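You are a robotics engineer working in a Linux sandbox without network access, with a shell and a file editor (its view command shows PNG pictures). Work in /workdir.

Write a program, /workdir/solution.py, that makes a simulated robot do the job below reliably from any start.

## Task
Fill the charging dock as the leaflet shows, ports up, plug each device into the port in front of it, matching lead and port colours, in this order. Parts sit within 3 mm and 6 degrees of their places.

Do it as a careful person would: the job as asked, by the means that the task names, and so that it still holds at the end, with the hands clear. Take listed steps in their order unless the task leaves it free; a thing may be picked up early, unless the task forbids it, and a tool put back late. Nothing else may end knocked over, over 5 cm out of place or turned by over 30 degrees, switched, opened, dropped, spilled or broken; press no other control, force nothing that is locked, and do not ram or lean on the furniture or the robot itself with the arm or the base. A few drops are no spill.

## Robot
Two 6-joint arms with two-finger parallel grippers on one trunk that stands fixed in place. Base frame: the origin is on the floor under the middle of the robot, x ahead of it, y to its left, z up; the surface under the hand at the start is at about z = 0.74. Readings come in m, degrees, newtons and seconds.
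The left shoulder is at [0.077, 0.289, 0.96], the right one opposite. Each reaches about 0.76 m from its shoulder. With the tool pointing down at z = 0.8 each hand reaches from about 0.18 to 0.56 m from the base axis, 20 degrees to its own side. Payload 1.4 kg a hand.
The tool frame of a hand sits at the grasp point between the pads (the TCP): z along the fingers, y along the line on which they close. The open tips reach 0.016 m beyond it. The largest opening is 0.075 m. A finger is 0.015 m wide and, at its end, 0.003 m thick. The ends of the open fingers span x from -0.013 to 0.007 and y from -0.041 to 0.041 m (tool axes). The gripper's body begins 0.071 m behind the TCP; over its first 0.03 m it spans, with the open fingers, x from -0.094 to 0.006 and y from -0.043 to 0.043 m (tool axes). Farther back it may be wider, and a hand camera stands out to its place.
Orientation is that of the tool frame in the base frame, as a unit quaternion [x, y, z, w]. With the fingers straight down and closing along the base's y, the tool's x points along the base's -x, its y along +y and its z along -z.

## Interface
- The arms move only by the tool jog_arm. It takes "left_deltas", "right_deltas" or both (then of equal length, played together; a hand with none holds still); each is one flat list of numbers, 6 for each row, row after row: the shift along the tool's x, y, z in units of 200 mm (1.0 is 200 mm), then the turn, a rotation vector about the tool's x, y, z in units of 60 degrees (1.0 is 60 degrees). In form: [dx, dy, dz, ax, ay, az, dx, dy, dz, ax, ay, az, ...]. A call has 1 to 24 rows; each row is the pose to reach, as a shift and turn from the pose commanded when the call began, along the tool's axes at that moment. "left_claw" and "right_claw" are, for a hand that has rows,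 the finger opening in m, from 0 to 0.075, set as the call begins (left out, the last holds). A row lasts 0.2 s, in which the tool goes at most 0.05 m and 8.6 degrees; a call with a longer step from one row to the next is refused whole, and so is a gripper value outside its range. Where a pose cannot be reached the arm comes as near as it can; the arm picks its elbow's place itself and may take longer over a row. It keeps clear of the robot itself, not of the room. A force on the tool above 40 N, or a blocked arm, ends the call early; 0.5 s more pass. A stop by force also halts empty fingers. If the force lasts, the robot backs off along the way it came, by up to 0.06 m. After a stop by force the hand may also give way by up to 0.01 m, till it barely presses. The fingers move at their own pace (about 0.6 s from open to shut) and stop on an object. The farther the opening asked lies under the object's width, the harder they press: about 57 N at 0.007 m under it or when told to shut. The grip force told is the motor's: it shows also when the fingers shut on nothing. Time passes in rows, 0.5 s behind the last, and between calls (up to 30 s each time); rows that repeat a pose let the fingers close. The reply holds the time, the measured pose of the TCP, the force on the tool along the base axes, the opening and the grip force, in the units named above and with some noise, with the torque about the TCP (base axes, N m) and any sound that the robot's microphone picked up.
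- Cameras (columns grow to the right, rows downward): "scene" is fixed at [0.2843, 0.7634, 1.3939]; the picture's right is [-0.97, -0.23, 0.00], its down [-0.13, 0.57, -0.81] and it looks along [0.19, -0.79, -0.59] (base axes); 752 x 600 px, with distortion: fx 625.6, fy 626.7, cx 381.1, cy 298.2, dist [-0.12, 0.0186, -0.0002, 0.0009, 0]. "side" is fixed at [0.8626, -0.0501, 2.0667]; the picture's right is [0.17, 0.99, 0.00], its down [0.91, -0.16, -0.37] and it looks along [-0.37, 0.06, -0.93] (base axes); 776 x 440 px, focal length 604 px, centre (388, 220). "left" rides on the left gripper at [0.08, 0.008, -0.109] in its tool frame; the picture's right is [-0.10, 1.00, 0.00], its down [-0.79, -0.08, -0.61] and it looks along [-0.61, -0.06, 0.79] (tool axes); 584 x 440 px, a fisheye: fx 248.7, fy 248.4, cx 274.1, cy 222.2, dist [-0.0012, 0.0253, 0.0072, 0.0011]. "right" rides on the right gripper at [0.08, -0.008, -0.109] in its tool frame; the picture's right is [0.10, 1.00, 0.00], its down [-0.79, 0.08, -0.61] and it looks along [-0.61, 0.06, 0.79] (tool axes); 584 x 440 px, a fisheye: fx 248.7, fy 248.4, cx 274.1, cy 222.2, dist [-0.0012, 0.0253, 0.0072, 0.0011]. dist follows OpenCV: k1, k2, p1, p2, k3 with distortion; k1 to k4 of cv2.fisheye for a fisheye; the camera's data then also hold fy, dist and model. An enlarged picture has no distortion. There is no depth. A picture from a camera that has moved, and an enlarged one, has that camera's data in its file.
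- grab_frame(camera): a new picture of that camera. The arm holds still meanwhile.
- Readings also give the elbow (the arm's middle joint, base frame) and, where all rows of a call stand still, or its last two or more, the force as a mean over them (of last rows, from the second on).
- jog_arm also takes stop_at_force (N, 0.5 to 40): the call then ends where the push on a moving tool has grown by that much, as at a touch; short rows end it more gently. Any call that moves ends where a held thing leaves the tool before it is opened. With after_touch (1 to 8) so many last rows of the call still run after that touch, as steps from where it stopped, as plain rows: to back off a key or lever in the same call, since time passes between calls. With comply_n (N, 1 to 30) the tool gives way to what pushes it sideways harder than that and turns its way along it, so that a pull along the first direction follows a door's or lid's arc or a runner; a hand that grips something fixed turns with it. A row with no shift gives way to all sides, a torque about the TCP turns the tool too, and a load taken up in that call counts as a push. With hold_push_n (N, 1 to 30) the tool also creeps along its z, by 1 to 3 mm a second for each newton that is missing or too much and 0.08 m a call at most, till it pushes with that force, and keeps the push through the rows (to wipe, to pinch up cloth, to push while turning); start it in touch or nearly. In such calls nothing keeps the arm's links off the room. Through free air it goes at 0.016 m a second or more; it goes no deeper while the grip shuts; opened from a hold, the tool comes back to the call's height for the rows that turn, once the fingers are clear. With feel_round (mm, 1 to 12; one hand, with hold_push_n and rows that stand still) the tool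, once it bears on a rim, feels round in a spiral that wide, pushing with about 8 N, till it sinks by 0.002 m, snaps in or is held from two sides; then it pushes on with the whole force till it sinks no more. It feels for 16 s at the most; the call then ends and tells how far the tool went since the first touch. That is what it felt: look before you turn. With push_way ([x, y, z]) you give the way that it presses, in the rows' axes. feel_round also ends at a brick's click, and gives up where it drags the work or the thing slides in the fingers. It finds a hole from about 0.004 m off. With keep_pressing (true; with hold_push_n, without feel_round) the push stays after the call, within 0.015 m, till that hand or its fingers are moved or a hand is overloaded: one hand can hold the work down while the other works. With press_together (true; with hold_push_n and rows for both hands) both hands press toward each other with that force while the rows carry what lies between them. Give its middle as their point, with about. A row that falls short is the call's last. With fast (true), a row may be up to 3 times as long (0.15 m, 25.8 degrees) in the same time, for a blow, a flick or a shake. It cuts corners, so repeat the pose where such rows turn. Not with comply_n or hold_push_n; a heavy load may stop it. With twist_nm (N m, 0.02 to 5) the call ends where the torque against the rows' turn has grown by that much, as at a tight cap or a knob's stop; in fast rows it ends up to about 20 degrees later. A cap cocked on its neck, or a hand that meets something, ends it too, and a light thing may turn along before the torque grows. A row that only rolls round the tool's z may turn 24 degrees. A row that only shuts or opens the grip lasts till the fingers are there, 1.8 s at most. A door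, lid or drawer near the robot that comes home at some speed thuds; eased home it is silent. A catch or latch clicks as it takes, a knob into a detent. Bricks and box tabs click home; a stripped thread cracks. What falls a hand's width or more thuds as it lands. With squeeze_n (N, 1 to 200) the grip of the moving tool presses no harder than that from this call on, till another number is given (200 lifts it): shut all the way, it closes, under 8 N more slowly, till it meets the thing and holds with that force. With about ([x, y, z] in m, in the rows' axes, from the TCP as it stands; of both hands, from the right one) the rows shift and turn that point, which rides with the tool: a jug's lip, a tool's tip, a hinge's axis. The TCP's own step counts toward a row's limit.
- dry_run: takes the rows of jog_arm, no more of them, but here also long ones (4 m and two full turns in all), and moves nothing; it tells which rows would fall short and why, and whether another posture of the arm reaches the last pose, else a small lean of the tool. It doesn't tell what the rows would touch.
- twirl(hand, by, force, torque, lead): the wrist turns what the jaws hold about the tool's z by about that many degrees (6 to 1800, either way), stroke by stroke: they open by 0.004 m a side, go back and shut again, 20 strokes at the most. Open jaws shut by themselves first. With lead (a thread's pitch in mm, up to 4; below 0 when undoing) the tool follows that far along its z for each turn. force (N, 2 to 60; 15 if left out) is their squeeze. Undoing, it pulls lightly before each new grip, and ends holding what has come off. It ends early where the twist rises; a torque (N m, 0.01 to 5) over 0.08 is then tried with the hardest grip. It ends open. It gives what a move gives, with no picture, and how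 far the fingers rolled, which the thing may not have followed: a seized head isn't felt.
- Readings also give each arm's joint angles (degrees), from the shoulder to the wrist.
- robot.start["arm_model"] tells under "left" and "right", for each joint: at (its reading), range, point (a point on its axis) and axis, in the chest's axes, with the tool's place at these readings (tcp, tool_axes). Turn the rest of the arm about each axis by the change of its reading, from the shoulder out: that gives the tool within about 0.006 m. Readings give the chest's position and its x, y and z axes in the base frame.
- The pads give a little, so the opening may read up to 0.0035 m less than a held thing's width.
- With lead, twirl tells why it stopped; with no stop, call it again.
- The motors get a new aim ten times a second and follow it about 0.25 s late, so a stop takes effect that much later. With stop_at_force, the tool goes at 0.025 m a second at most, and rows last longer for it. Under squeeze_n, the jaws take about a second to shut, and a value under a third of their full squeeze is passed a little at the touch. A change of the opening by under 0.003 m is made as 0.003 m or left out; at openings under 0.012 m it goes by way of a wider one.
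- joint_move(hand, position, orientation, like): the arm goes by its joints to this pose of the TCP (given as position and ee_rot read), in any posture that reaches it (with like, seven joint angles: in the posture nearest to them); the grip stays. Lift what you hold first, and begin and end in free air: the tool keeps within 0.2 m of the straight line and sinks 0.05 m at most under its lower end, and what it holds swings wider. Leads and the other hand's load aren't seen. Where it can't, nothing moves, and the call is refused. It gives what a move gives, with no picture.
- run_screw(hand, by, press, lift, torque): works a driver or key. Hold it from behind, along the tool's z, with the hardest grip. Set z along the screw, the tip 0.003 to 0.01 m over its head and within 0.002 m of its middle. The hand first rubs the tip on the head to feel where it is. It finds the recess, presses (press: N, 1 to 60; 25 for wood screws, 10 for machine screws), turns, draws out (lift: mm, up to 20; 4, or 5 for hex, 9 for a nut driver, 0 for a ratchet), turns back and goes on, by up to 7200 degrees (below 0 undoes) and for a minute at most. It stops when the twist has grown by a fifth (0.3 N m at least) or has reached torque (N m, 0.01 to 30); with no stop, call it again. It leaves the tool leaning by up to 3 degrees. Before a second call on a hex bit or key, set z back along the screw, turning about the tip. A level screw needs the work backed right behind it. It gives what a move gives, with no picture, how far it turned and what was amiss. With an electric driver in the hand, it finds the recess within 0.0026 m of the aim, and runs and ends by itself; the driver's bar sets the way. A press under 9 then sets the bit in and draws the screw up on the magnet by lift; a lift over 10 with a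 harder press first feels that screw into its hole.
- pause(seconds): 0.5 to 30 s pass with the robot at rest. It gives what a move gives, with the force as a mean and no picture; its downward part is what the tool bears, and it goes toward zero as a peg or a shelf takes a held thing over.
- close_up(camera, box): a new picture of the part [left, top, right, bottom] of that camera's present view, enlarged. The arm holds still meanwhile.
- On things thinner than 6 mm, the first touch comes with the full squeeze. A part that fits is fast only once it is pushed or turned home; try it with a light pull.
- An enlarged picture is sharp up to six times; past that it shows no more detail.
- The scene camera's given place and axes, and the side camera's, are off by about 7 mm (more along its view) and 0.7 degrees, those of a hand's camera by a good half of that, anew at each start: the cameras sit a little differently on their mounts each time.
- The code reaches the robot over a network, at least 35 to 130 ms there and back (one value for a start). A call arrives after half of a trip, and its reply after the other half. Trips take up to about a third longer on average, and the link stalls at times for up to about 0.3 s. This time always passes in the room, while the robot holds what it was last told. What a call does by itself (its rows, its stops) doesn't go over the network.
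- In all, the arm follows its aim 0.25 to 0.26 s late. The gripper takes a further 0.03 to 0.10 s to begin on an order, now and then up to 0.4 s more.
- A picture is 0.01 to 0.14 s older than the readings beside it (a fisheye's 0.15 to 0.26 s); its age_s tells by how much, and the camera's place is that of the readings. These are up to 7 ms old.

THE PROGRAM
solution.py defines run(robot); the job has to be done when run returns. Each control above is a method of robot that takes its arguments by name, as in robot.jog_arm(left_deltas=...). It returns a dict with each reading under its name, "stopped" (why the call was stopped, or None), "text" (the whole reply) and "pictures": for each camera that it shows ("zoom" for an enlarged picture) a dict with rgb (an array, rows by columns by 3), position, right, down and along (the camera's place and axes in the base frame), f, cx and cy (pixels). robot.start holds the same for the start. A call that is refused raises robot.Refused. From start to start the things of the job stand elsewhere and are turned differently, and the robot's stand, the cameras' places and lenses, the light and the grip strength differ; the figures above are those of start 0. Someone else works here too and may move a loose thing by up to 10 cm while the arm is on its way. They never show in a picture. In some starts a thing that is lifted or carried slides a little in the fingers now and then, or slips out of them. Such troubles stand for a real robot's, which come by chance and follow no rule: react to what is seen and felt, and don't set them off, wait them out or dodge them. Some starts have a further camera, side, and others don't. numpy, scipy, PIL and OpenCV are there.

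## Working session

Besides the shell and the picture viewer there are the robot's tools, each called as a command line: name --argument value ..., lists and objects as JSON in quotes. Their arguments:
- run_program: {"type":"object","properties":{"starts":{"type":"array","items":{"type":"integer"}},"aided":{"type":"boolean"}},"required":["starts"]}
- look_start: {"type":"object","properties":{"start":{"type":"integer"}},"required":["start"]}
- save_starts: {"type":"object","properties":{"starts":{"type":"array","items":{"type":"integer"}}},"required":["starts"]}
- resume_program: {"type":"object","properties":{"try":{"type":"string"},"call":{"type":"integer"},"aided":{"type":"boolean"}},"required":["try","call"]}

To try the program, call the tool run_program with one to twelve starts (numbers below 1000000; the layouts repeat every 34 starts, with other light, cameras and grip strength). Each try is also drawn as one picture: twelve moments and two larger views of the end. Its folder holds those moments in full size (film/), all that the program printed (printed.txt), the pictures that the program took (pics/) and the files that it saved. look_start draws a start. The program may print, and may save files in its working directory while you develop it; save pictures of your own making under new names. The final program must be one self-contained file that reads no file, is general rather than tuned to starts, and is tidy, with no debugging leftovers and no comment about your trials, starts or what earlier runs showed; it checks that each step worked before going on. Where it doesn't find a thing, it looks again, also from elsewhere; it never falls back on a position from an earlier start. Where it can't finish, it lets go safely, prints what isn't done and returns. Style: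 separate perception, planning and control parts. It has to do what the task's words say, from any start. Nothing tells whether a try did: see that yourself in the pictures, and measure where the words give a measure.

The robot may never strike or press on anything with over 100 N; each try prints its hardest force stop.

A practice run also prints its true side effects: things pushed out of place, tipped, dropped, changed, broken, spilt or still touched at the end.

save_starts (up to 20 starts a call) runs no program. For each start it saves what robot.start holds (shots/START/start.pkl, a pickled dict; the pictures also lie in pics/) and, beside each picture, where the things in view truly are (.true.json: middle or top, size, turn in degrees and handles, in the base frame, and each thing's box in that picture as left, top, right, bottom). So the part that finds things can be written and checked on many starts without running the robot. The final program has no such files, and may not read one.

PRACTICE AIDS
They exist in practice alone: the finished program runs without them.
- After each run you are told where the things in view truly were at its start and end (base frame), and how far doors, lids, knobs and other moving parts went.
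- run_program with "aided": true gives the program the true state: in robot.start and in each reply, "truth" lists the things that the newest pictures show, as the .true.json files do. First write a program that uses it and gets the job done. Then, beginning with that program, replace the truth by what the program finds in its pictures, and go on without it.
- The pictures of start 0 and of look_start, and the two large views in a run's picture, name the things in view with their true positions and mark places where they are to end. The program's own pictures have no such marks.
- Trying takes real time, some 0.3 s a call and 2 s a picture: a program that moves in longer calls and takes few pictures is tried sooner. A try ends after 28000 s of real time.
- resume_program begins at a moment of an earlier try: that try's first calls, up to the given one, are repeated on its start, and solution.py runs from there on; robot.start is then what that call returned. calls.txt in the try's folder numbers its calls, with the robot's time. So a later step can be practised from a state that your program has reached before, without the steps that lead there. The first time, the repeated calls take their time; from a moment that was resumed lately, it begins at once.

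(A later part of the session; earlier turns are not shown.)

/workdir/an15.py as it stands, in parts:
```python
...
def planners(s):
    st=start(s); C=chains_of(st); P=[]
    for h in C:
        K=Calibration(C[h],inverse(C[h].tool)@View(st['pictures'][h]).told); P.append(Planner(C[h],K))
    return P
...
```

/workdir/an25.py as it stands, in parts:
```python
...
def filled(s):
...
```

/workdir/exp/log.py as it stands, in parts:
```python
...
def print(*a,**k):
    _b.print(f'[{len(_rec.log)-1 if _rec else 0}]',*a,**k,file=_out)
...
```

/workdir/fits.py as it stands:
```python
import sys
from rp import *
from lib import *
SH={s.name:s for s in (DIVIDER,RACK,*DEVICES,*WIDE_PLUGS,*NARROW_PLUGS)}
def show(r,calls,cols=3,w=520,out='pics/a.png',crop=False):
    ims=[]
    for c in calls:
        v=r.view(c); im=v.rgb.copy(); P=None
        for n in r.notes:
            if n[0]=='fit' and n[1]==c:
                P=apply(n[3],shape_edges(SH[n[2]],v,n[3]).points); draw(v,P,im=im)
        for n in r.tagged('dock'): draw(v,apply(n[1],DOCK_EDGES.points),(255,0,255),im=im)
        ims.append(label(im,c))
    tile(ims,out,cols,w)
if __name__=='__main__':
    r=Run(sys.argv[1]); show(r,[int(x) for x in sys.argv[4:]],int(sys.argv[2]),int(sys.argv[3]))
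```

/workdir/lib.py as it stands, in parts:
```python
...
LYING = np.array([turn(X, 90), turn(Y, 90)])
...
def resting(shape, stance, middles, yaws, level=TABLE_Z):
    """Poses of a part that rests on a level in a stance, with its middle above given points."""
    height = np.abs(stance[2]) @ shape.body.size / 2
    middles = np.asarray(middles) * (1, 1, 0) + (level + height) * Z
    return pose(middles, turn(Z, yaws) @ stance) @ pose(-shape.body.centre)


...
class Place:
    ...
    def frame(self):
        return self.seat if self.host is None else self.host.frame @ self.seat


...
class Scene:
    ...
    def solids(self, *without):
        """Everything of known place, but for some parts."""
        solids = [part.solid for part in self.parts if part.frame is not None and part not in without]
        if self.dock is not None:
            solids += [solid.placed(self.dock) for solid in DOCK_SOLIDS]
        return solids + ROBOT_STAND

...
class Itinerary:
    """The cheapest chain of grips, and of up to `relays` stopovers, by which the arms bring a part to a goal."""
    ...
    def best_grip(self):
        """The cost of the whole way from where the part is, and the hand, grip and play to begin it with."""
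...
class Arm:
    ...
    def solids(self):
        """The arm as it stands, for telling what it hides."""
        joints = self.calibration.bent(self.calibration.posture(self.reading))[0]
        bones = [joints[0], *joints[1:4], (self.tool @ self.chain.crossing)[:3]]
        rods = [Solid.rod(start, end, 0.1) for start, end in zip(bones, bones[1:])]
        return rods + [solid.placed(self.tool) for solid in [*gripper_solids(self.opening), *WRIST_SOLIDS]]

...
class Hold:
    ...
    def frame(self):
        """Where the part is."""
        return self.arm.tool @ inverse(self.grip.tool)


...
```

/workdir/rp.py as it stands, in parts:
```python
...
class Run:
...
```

View /workdir/runs/019_start20/film.png

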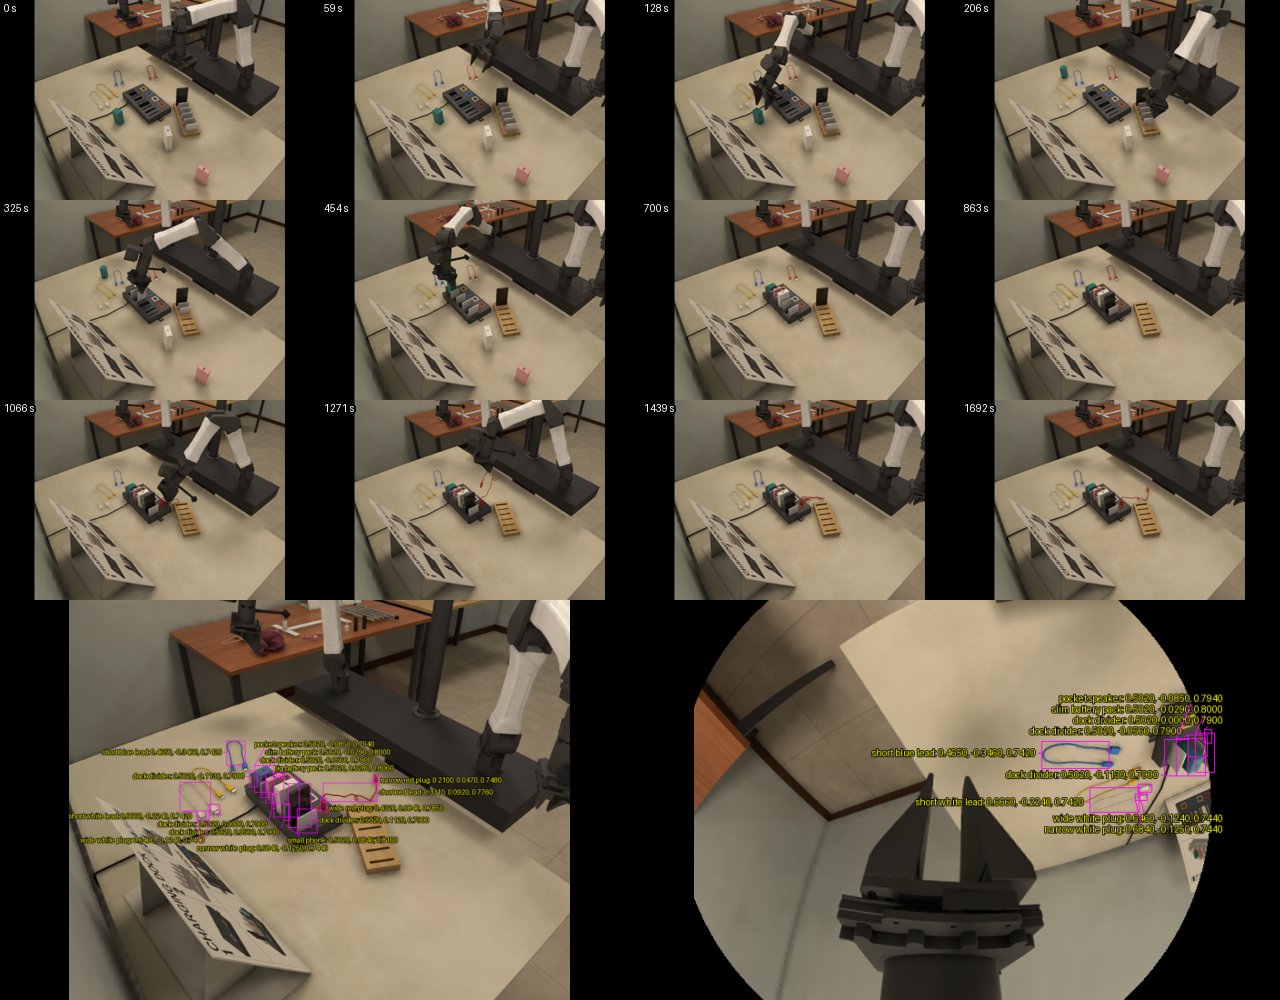

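```bash
cd /workdir && python3 - <<'E'
from rp import *
r=Run('019_start20'); print([k for k in sorted(r.files) if 90<k<320])
E
python3 fits.py 019_start20 4 470 97 101 115 123 137 141 151 270 274 299 303 313
```

```text
[97, 99, 101, 103, 106, 109, 119, 120, 122, 123, 125, 132, 135, 137, 139, 141, 144, 146, 149, 151, 154, 156, 158, 172, 174, 176, 178, 181, 183, 185, 187, 189, 190, 192, 195, 197, 200, 202, 205, 207, 209, 211, 213, 215, 217, 220, 222, 224, 228, 230, 232, 234, 236, 237, 240, 242, 244, 246, 248, 250, 252, 254, 270, 272, 274, 276, 278, 281, 283, 285, 299, 301, 303, 305, 307, 309, 313]Traceback (most recent call last):
  File "/workdir/fits.py", line 16, in <module>
    r=Run(sys.argv[1]); show(r,[int(x) for x in sys.argv[4:]],int(sys.argv[2]),int(sys.argv[3]))
                        ~~~~^^^^^^^^^^^^^^^^^^^^^^^^^^^^^^^^^^^^^^^^^^^^^^^^^^^^^^^^^^^^^^^^^^^^
  File "/workdir/fits.py", line 8, in show
    v=r.view(c); im=v.rgb.copy(); P=None
  File "/workdir/rp.py", line 15, in view
    p=dict(list(s.log[i][2]['pictures'].values())[0]); p['rgb']=s.rgb(i)
           ~~~~~~~~~~~~~~~~~~~~~~~~~~~~~~~~~~~~~~^^^
IndexError: list index out of range
```

View /workdir/pics/a.png

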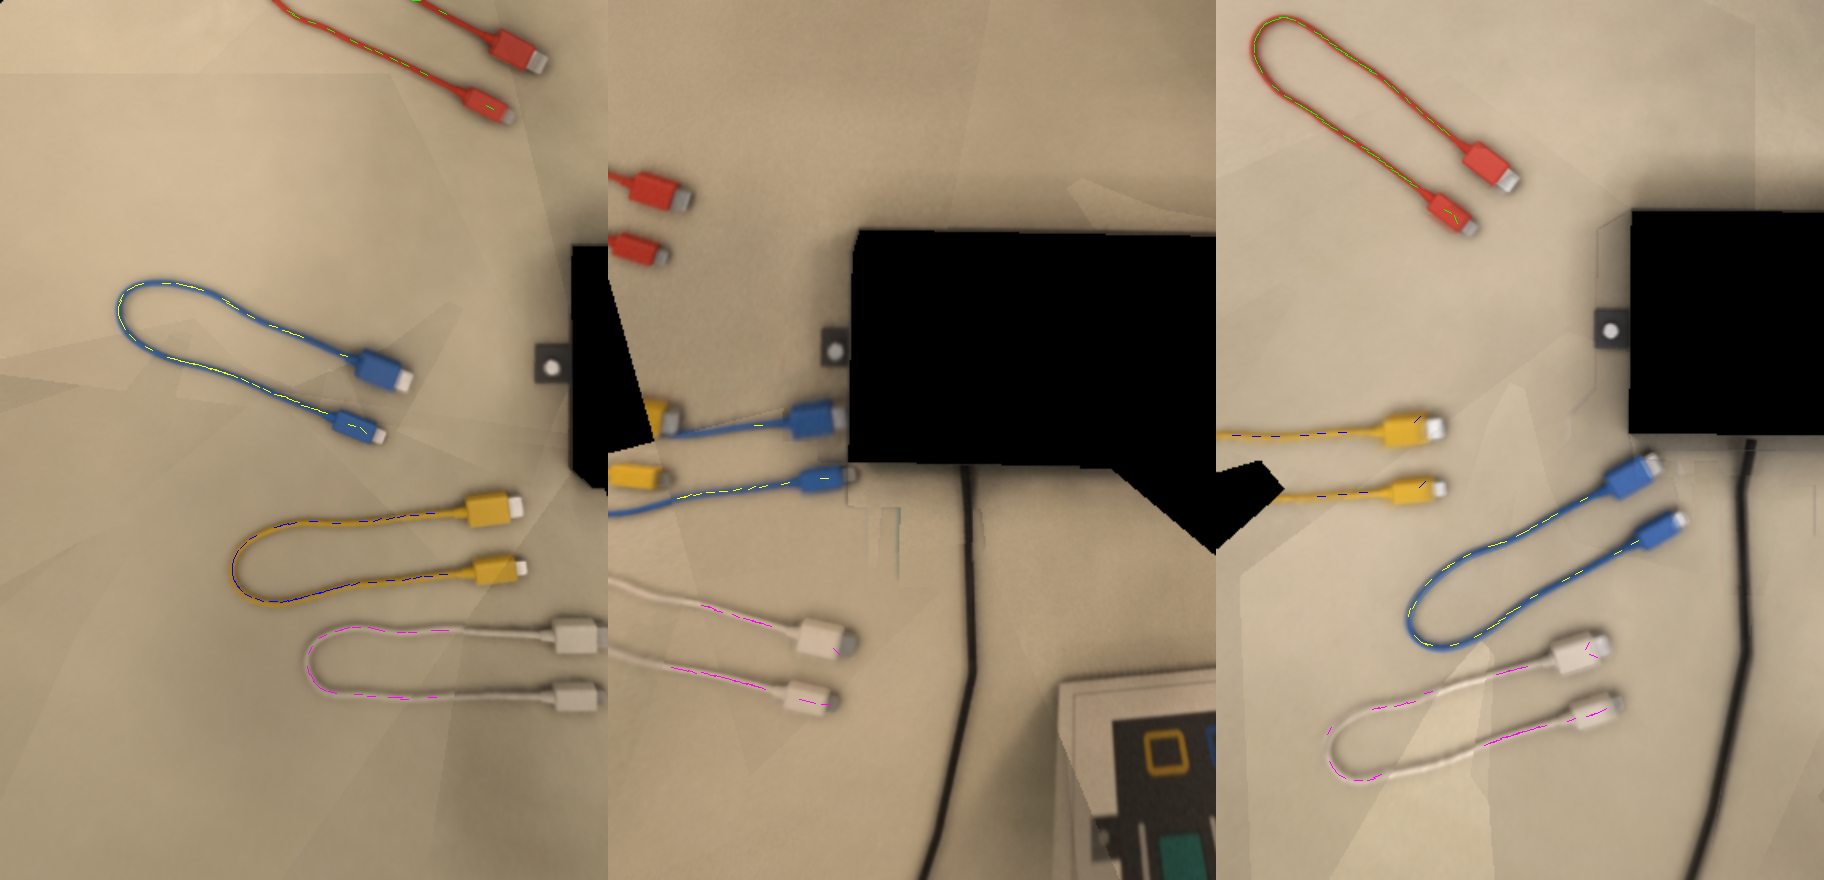

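```bash
cd /workdir && python3 fits.py 019_start20 4 430 97 109 122 125 137 151 270 278 299 307 309 313
```

```text
(no output)
```

View /workdir/pics/a.png

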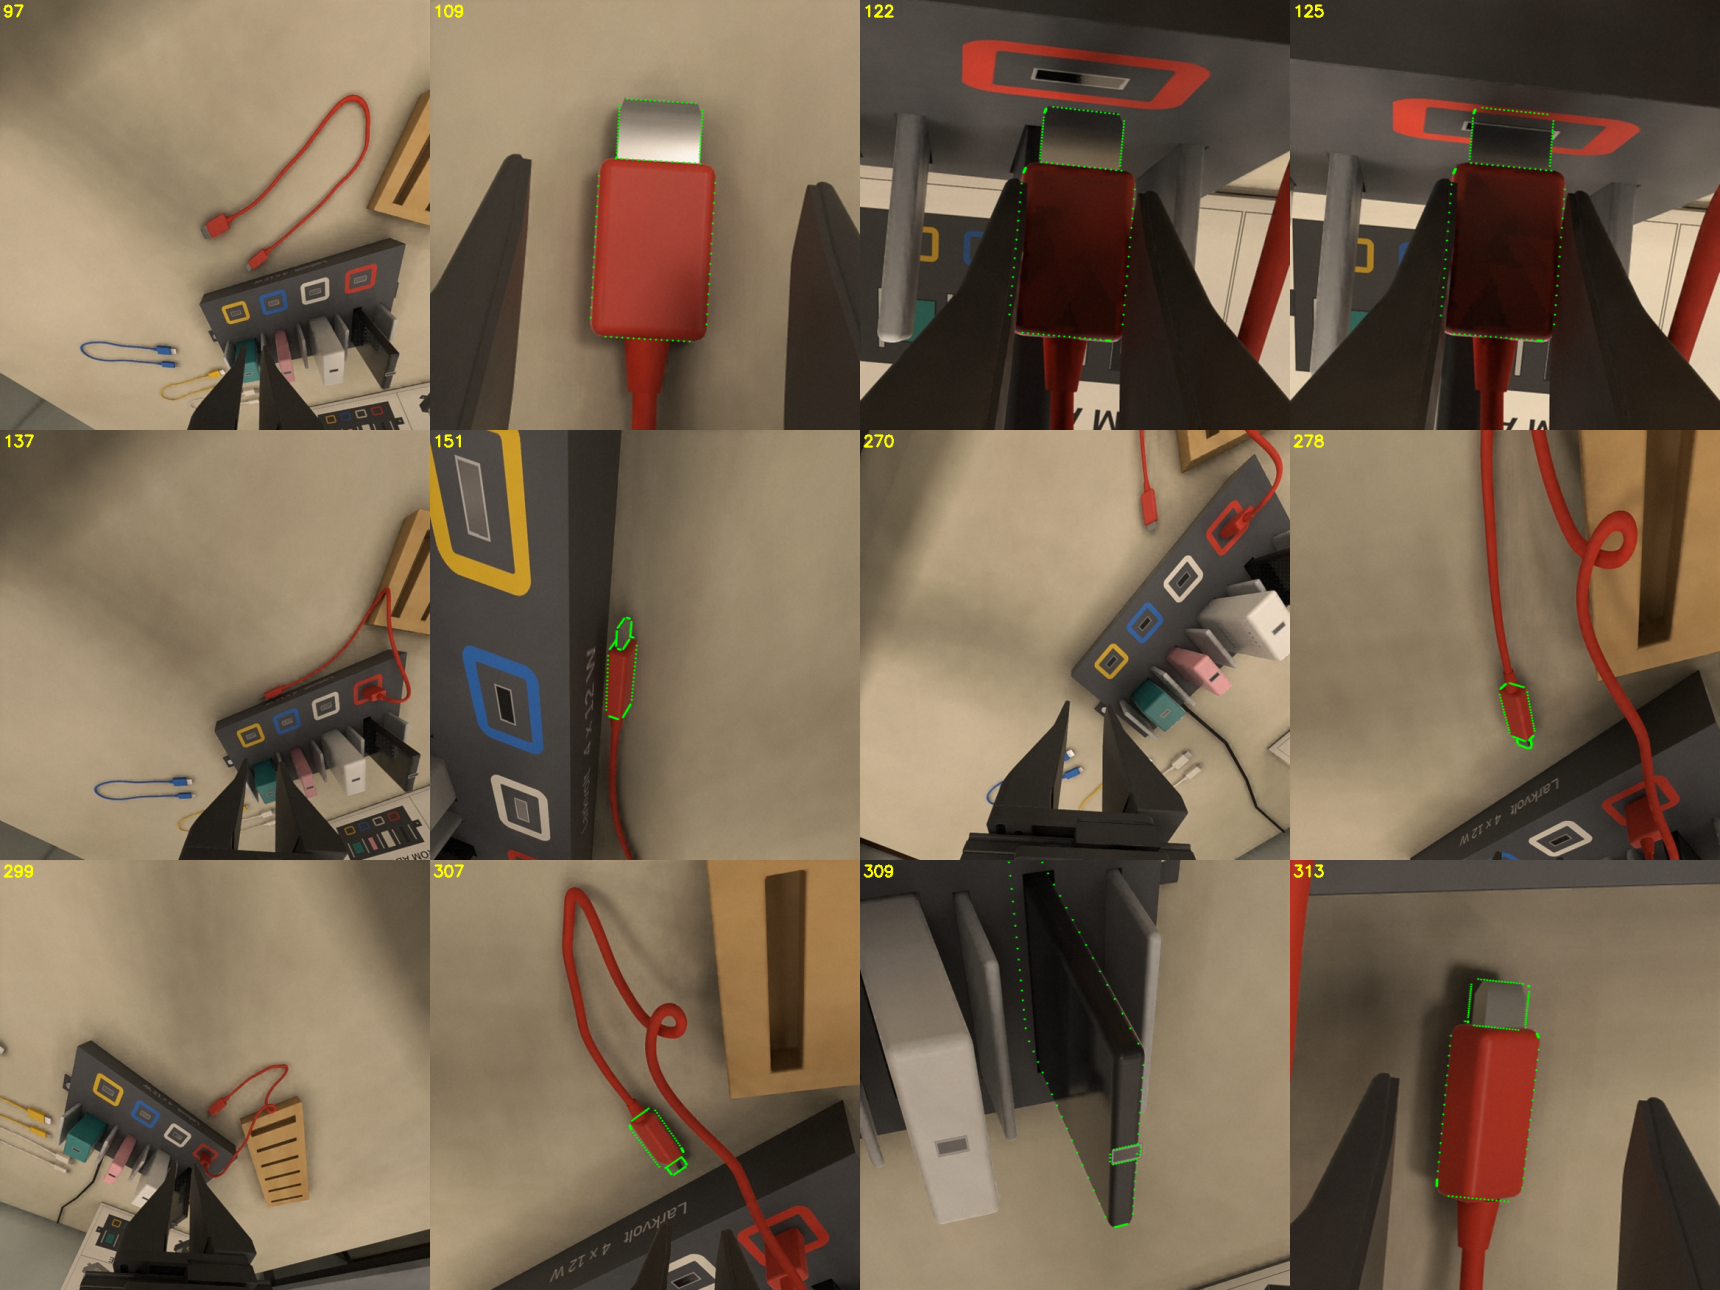

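```bash
cd /workdir && cat > an27.py <<'E'
from an25 import *
for s,k in ((20,0),(20,3),(5,1)):
    S=filled(s); P=planners(s); l=S.leads[k]; S.rack.frame=None
    for p in S.plugs: p.frame=None
    print('layout',s,l.colour,'port',l.port.frame[:2,3].round(3))
    for name,plug,goal,st in (('wide',l.wide,l.port,1),('narrow flat',l.narrow,l.socket,1),('narrow edge',l.narrow,l.socket,0)):
        print(name)
        for dy in (-.08,-.2):
          row=''
          for dx in (-.19,-.16,-.13,-.1,-.07):
            row+=f' {dx:5.2f},{dy:5.2f} '
            for h in range(0,360,30):
                F=resting(plug.shape,LYING[st],l.port.frame[:3,3]+(dx,dy,0),0.); a=np.degrees(np.arctan2(-F[1,2],-F[0,2]))
                plug.frame=resting(plug.shape,LYING[st],l.port.frame[:3,3]+(dx,dy,0),h-a)
                c,hand,g,_=Itinerary(plug,[goal],[],0,P,S.solids(plug)).best_grip()
                row+='.' if np.isinf(c) else 'LR'[hand] if c<11 else 'lr'[hand]
          print(row,flush=True)
        plug.frame=None
E
time python3 an27.py
```

```text
layout 20 red port [0.44 0.09]
wide
 -0.19,-0.08 ....RRLLL... -0.16,-0.08 ....R...L... -0.13,-0.08 ..L.......R. -0.10,-0.08 ..L.......R. -0.07,-0.08 .LL.......RR
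 -0.19,-0.20 ...RRRRLRR.. -0.16,-0.20 ...RR...LR.. -0.13,-0.20 ...RR....RR. -0.10,-0.20 ...RR....RR. -0.07,-0.20 .L.RR.....RR
narrow flat
 -0.19,-0.08 ....RRLLL... -0.16,-0.08 ....R...L... -0.13,-0.08 ..L.......R. -0.10,-0.08 ..L.......R. -0.07,-0.08 .LL.......RR
 -0.19,-0.20 ...RRRRLRR.. -0.16,-0.20 ...RR...LR.. -0.13,-0.20 ...RR....RR. -0.10,-0.20 ...RR....RR. -0.07,-0.20 .L.RR.....RR
narrow edge
 -0.19,-0.08 ....rrlLl... -0.16,-0.08 ....r...l... -0.13,-0.08 ..l.......r. -0.10,-0.08 ..l.......r. -0.07,-0.08 .ll.......rr
 -0.19,-0.20 ...rRrrlrr.. -0.16,-0.20 ...rR...lr.. -0.13,-0.20 ...rR....rr. -0.10,-0.20 ...rR....rr. -0.07,-0.20 .l.rr.....rr
layout 20 yellow port [ 0.44 -0.08]
wide
 -0.19,-0.08 ...RRRRLRR.. -0.16,-0.08 ...RRR..RR.. -0.13,-0.08 ...RRR...RR. -0.10,-0.08 ...RRR...RR. -0.07,-0.08 L..RRR....RR
 -0.19,-0.20 ...RRRRRRR.. -0.16,-0.20 ...RRRRRRR.. -0.13,-0.20 ..RRRRRRRRR. -0.10,-0.20 ..RRRRRR.RR. -0.07,-0.20 ..RRRR.R.RR.
narrow flat
 -0.19,-0.08 ...RRRRLRR.. -0.16,-0.08 ...RRR..RR.. -0.13,-0.08 ...RRR...RR. -0.10,-0.08 ...RRR...RR. -0.07,-0.08 L..RRR....RR
 -0.19,-0.20 ...RRRRRRR.. -0.16,-0.20 ...RRRRRRR.. -0.13,-0.20 ..RRRRRRRRR. -0.10,-0.20 ..RRRRRR.RR. -0.07,-0.20 ..RRRR.R.RR.
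narrow edge
 -0.19,-0.08 ...rRRrrrr.. -0.16,-0.08 ...rRr..rr.. -0.13,-0.08 ...rRr...rR. -0.10,-0.08 ...rRr...rR. -0.07,-0.08 ...rRr....Rr
 -0.19,-0.20 ...RRrrrRR.. -0.16,-0.20 ...RRrrrRR.. -0.13,-0.20 ..rRRrrrrRR. -0.10,-0.20 ..rRrrrr.RR. -0.07,-0.20 ..rRrr.r.Rr.
layout 5 white port [ 0.48 -0.17]
wide
 -0.19,-0.08 ..RRRR.RRRR. -0.16,-0.08 ..RRR...RRR. -0.13,-0.08 ..RR.....RR. -0.10,-0.08 ..RR.....RR. -0.07,-0.08 ..RR......R.
 -0.19,-0.20 ..RRRRRRRRR. -0.16,-0.20 ..RRRR..RRR. -0.13,-0.20 .RRRRR...RR. -0.10,-0.20 ..RRR....RR. -0.07,-0.20 ..RR......R.
narrow flat
 -0.19,-0.08 ..RRRR.RRRR. -0.16,-0.08 ..RRR...RRR. -0.13,-0.08 ..RR.....RR. -0.10,-0.08 ..RR.....RR. -0.07,-0.08 ..RR......R.
 -0.19,-0.20 ..RRRRRRRRR. -0.16,-0.20 ..RRRR..RRR. -0.13,-0.20 .RRRRR...RR. -0.10,-0.20 ..RRR....RR. -0.07,-0.20 ..RR......R.
narrow edge
 -0.19,-0.08 ..rrrr.rrrr. -0.16,-0.08 ..rrr...rrr. -0.13,-0.08 ..rr.....rr. -0.10,-0.08 ..rr.....rr. -0.07,-0.08 ..rr......r.
 -0.19,-0.20 ..rrrrrrrrr. -0.16,-0.20 ..rrrr..rrr. -0.13,-0.20 .rrrrr...rr. -0.10,-0.20 ..rrr....rr. -0.07,-0.20 ..rr......r.
real	3m59.431s
user	3m55.251s
sys	0m0.185s
```

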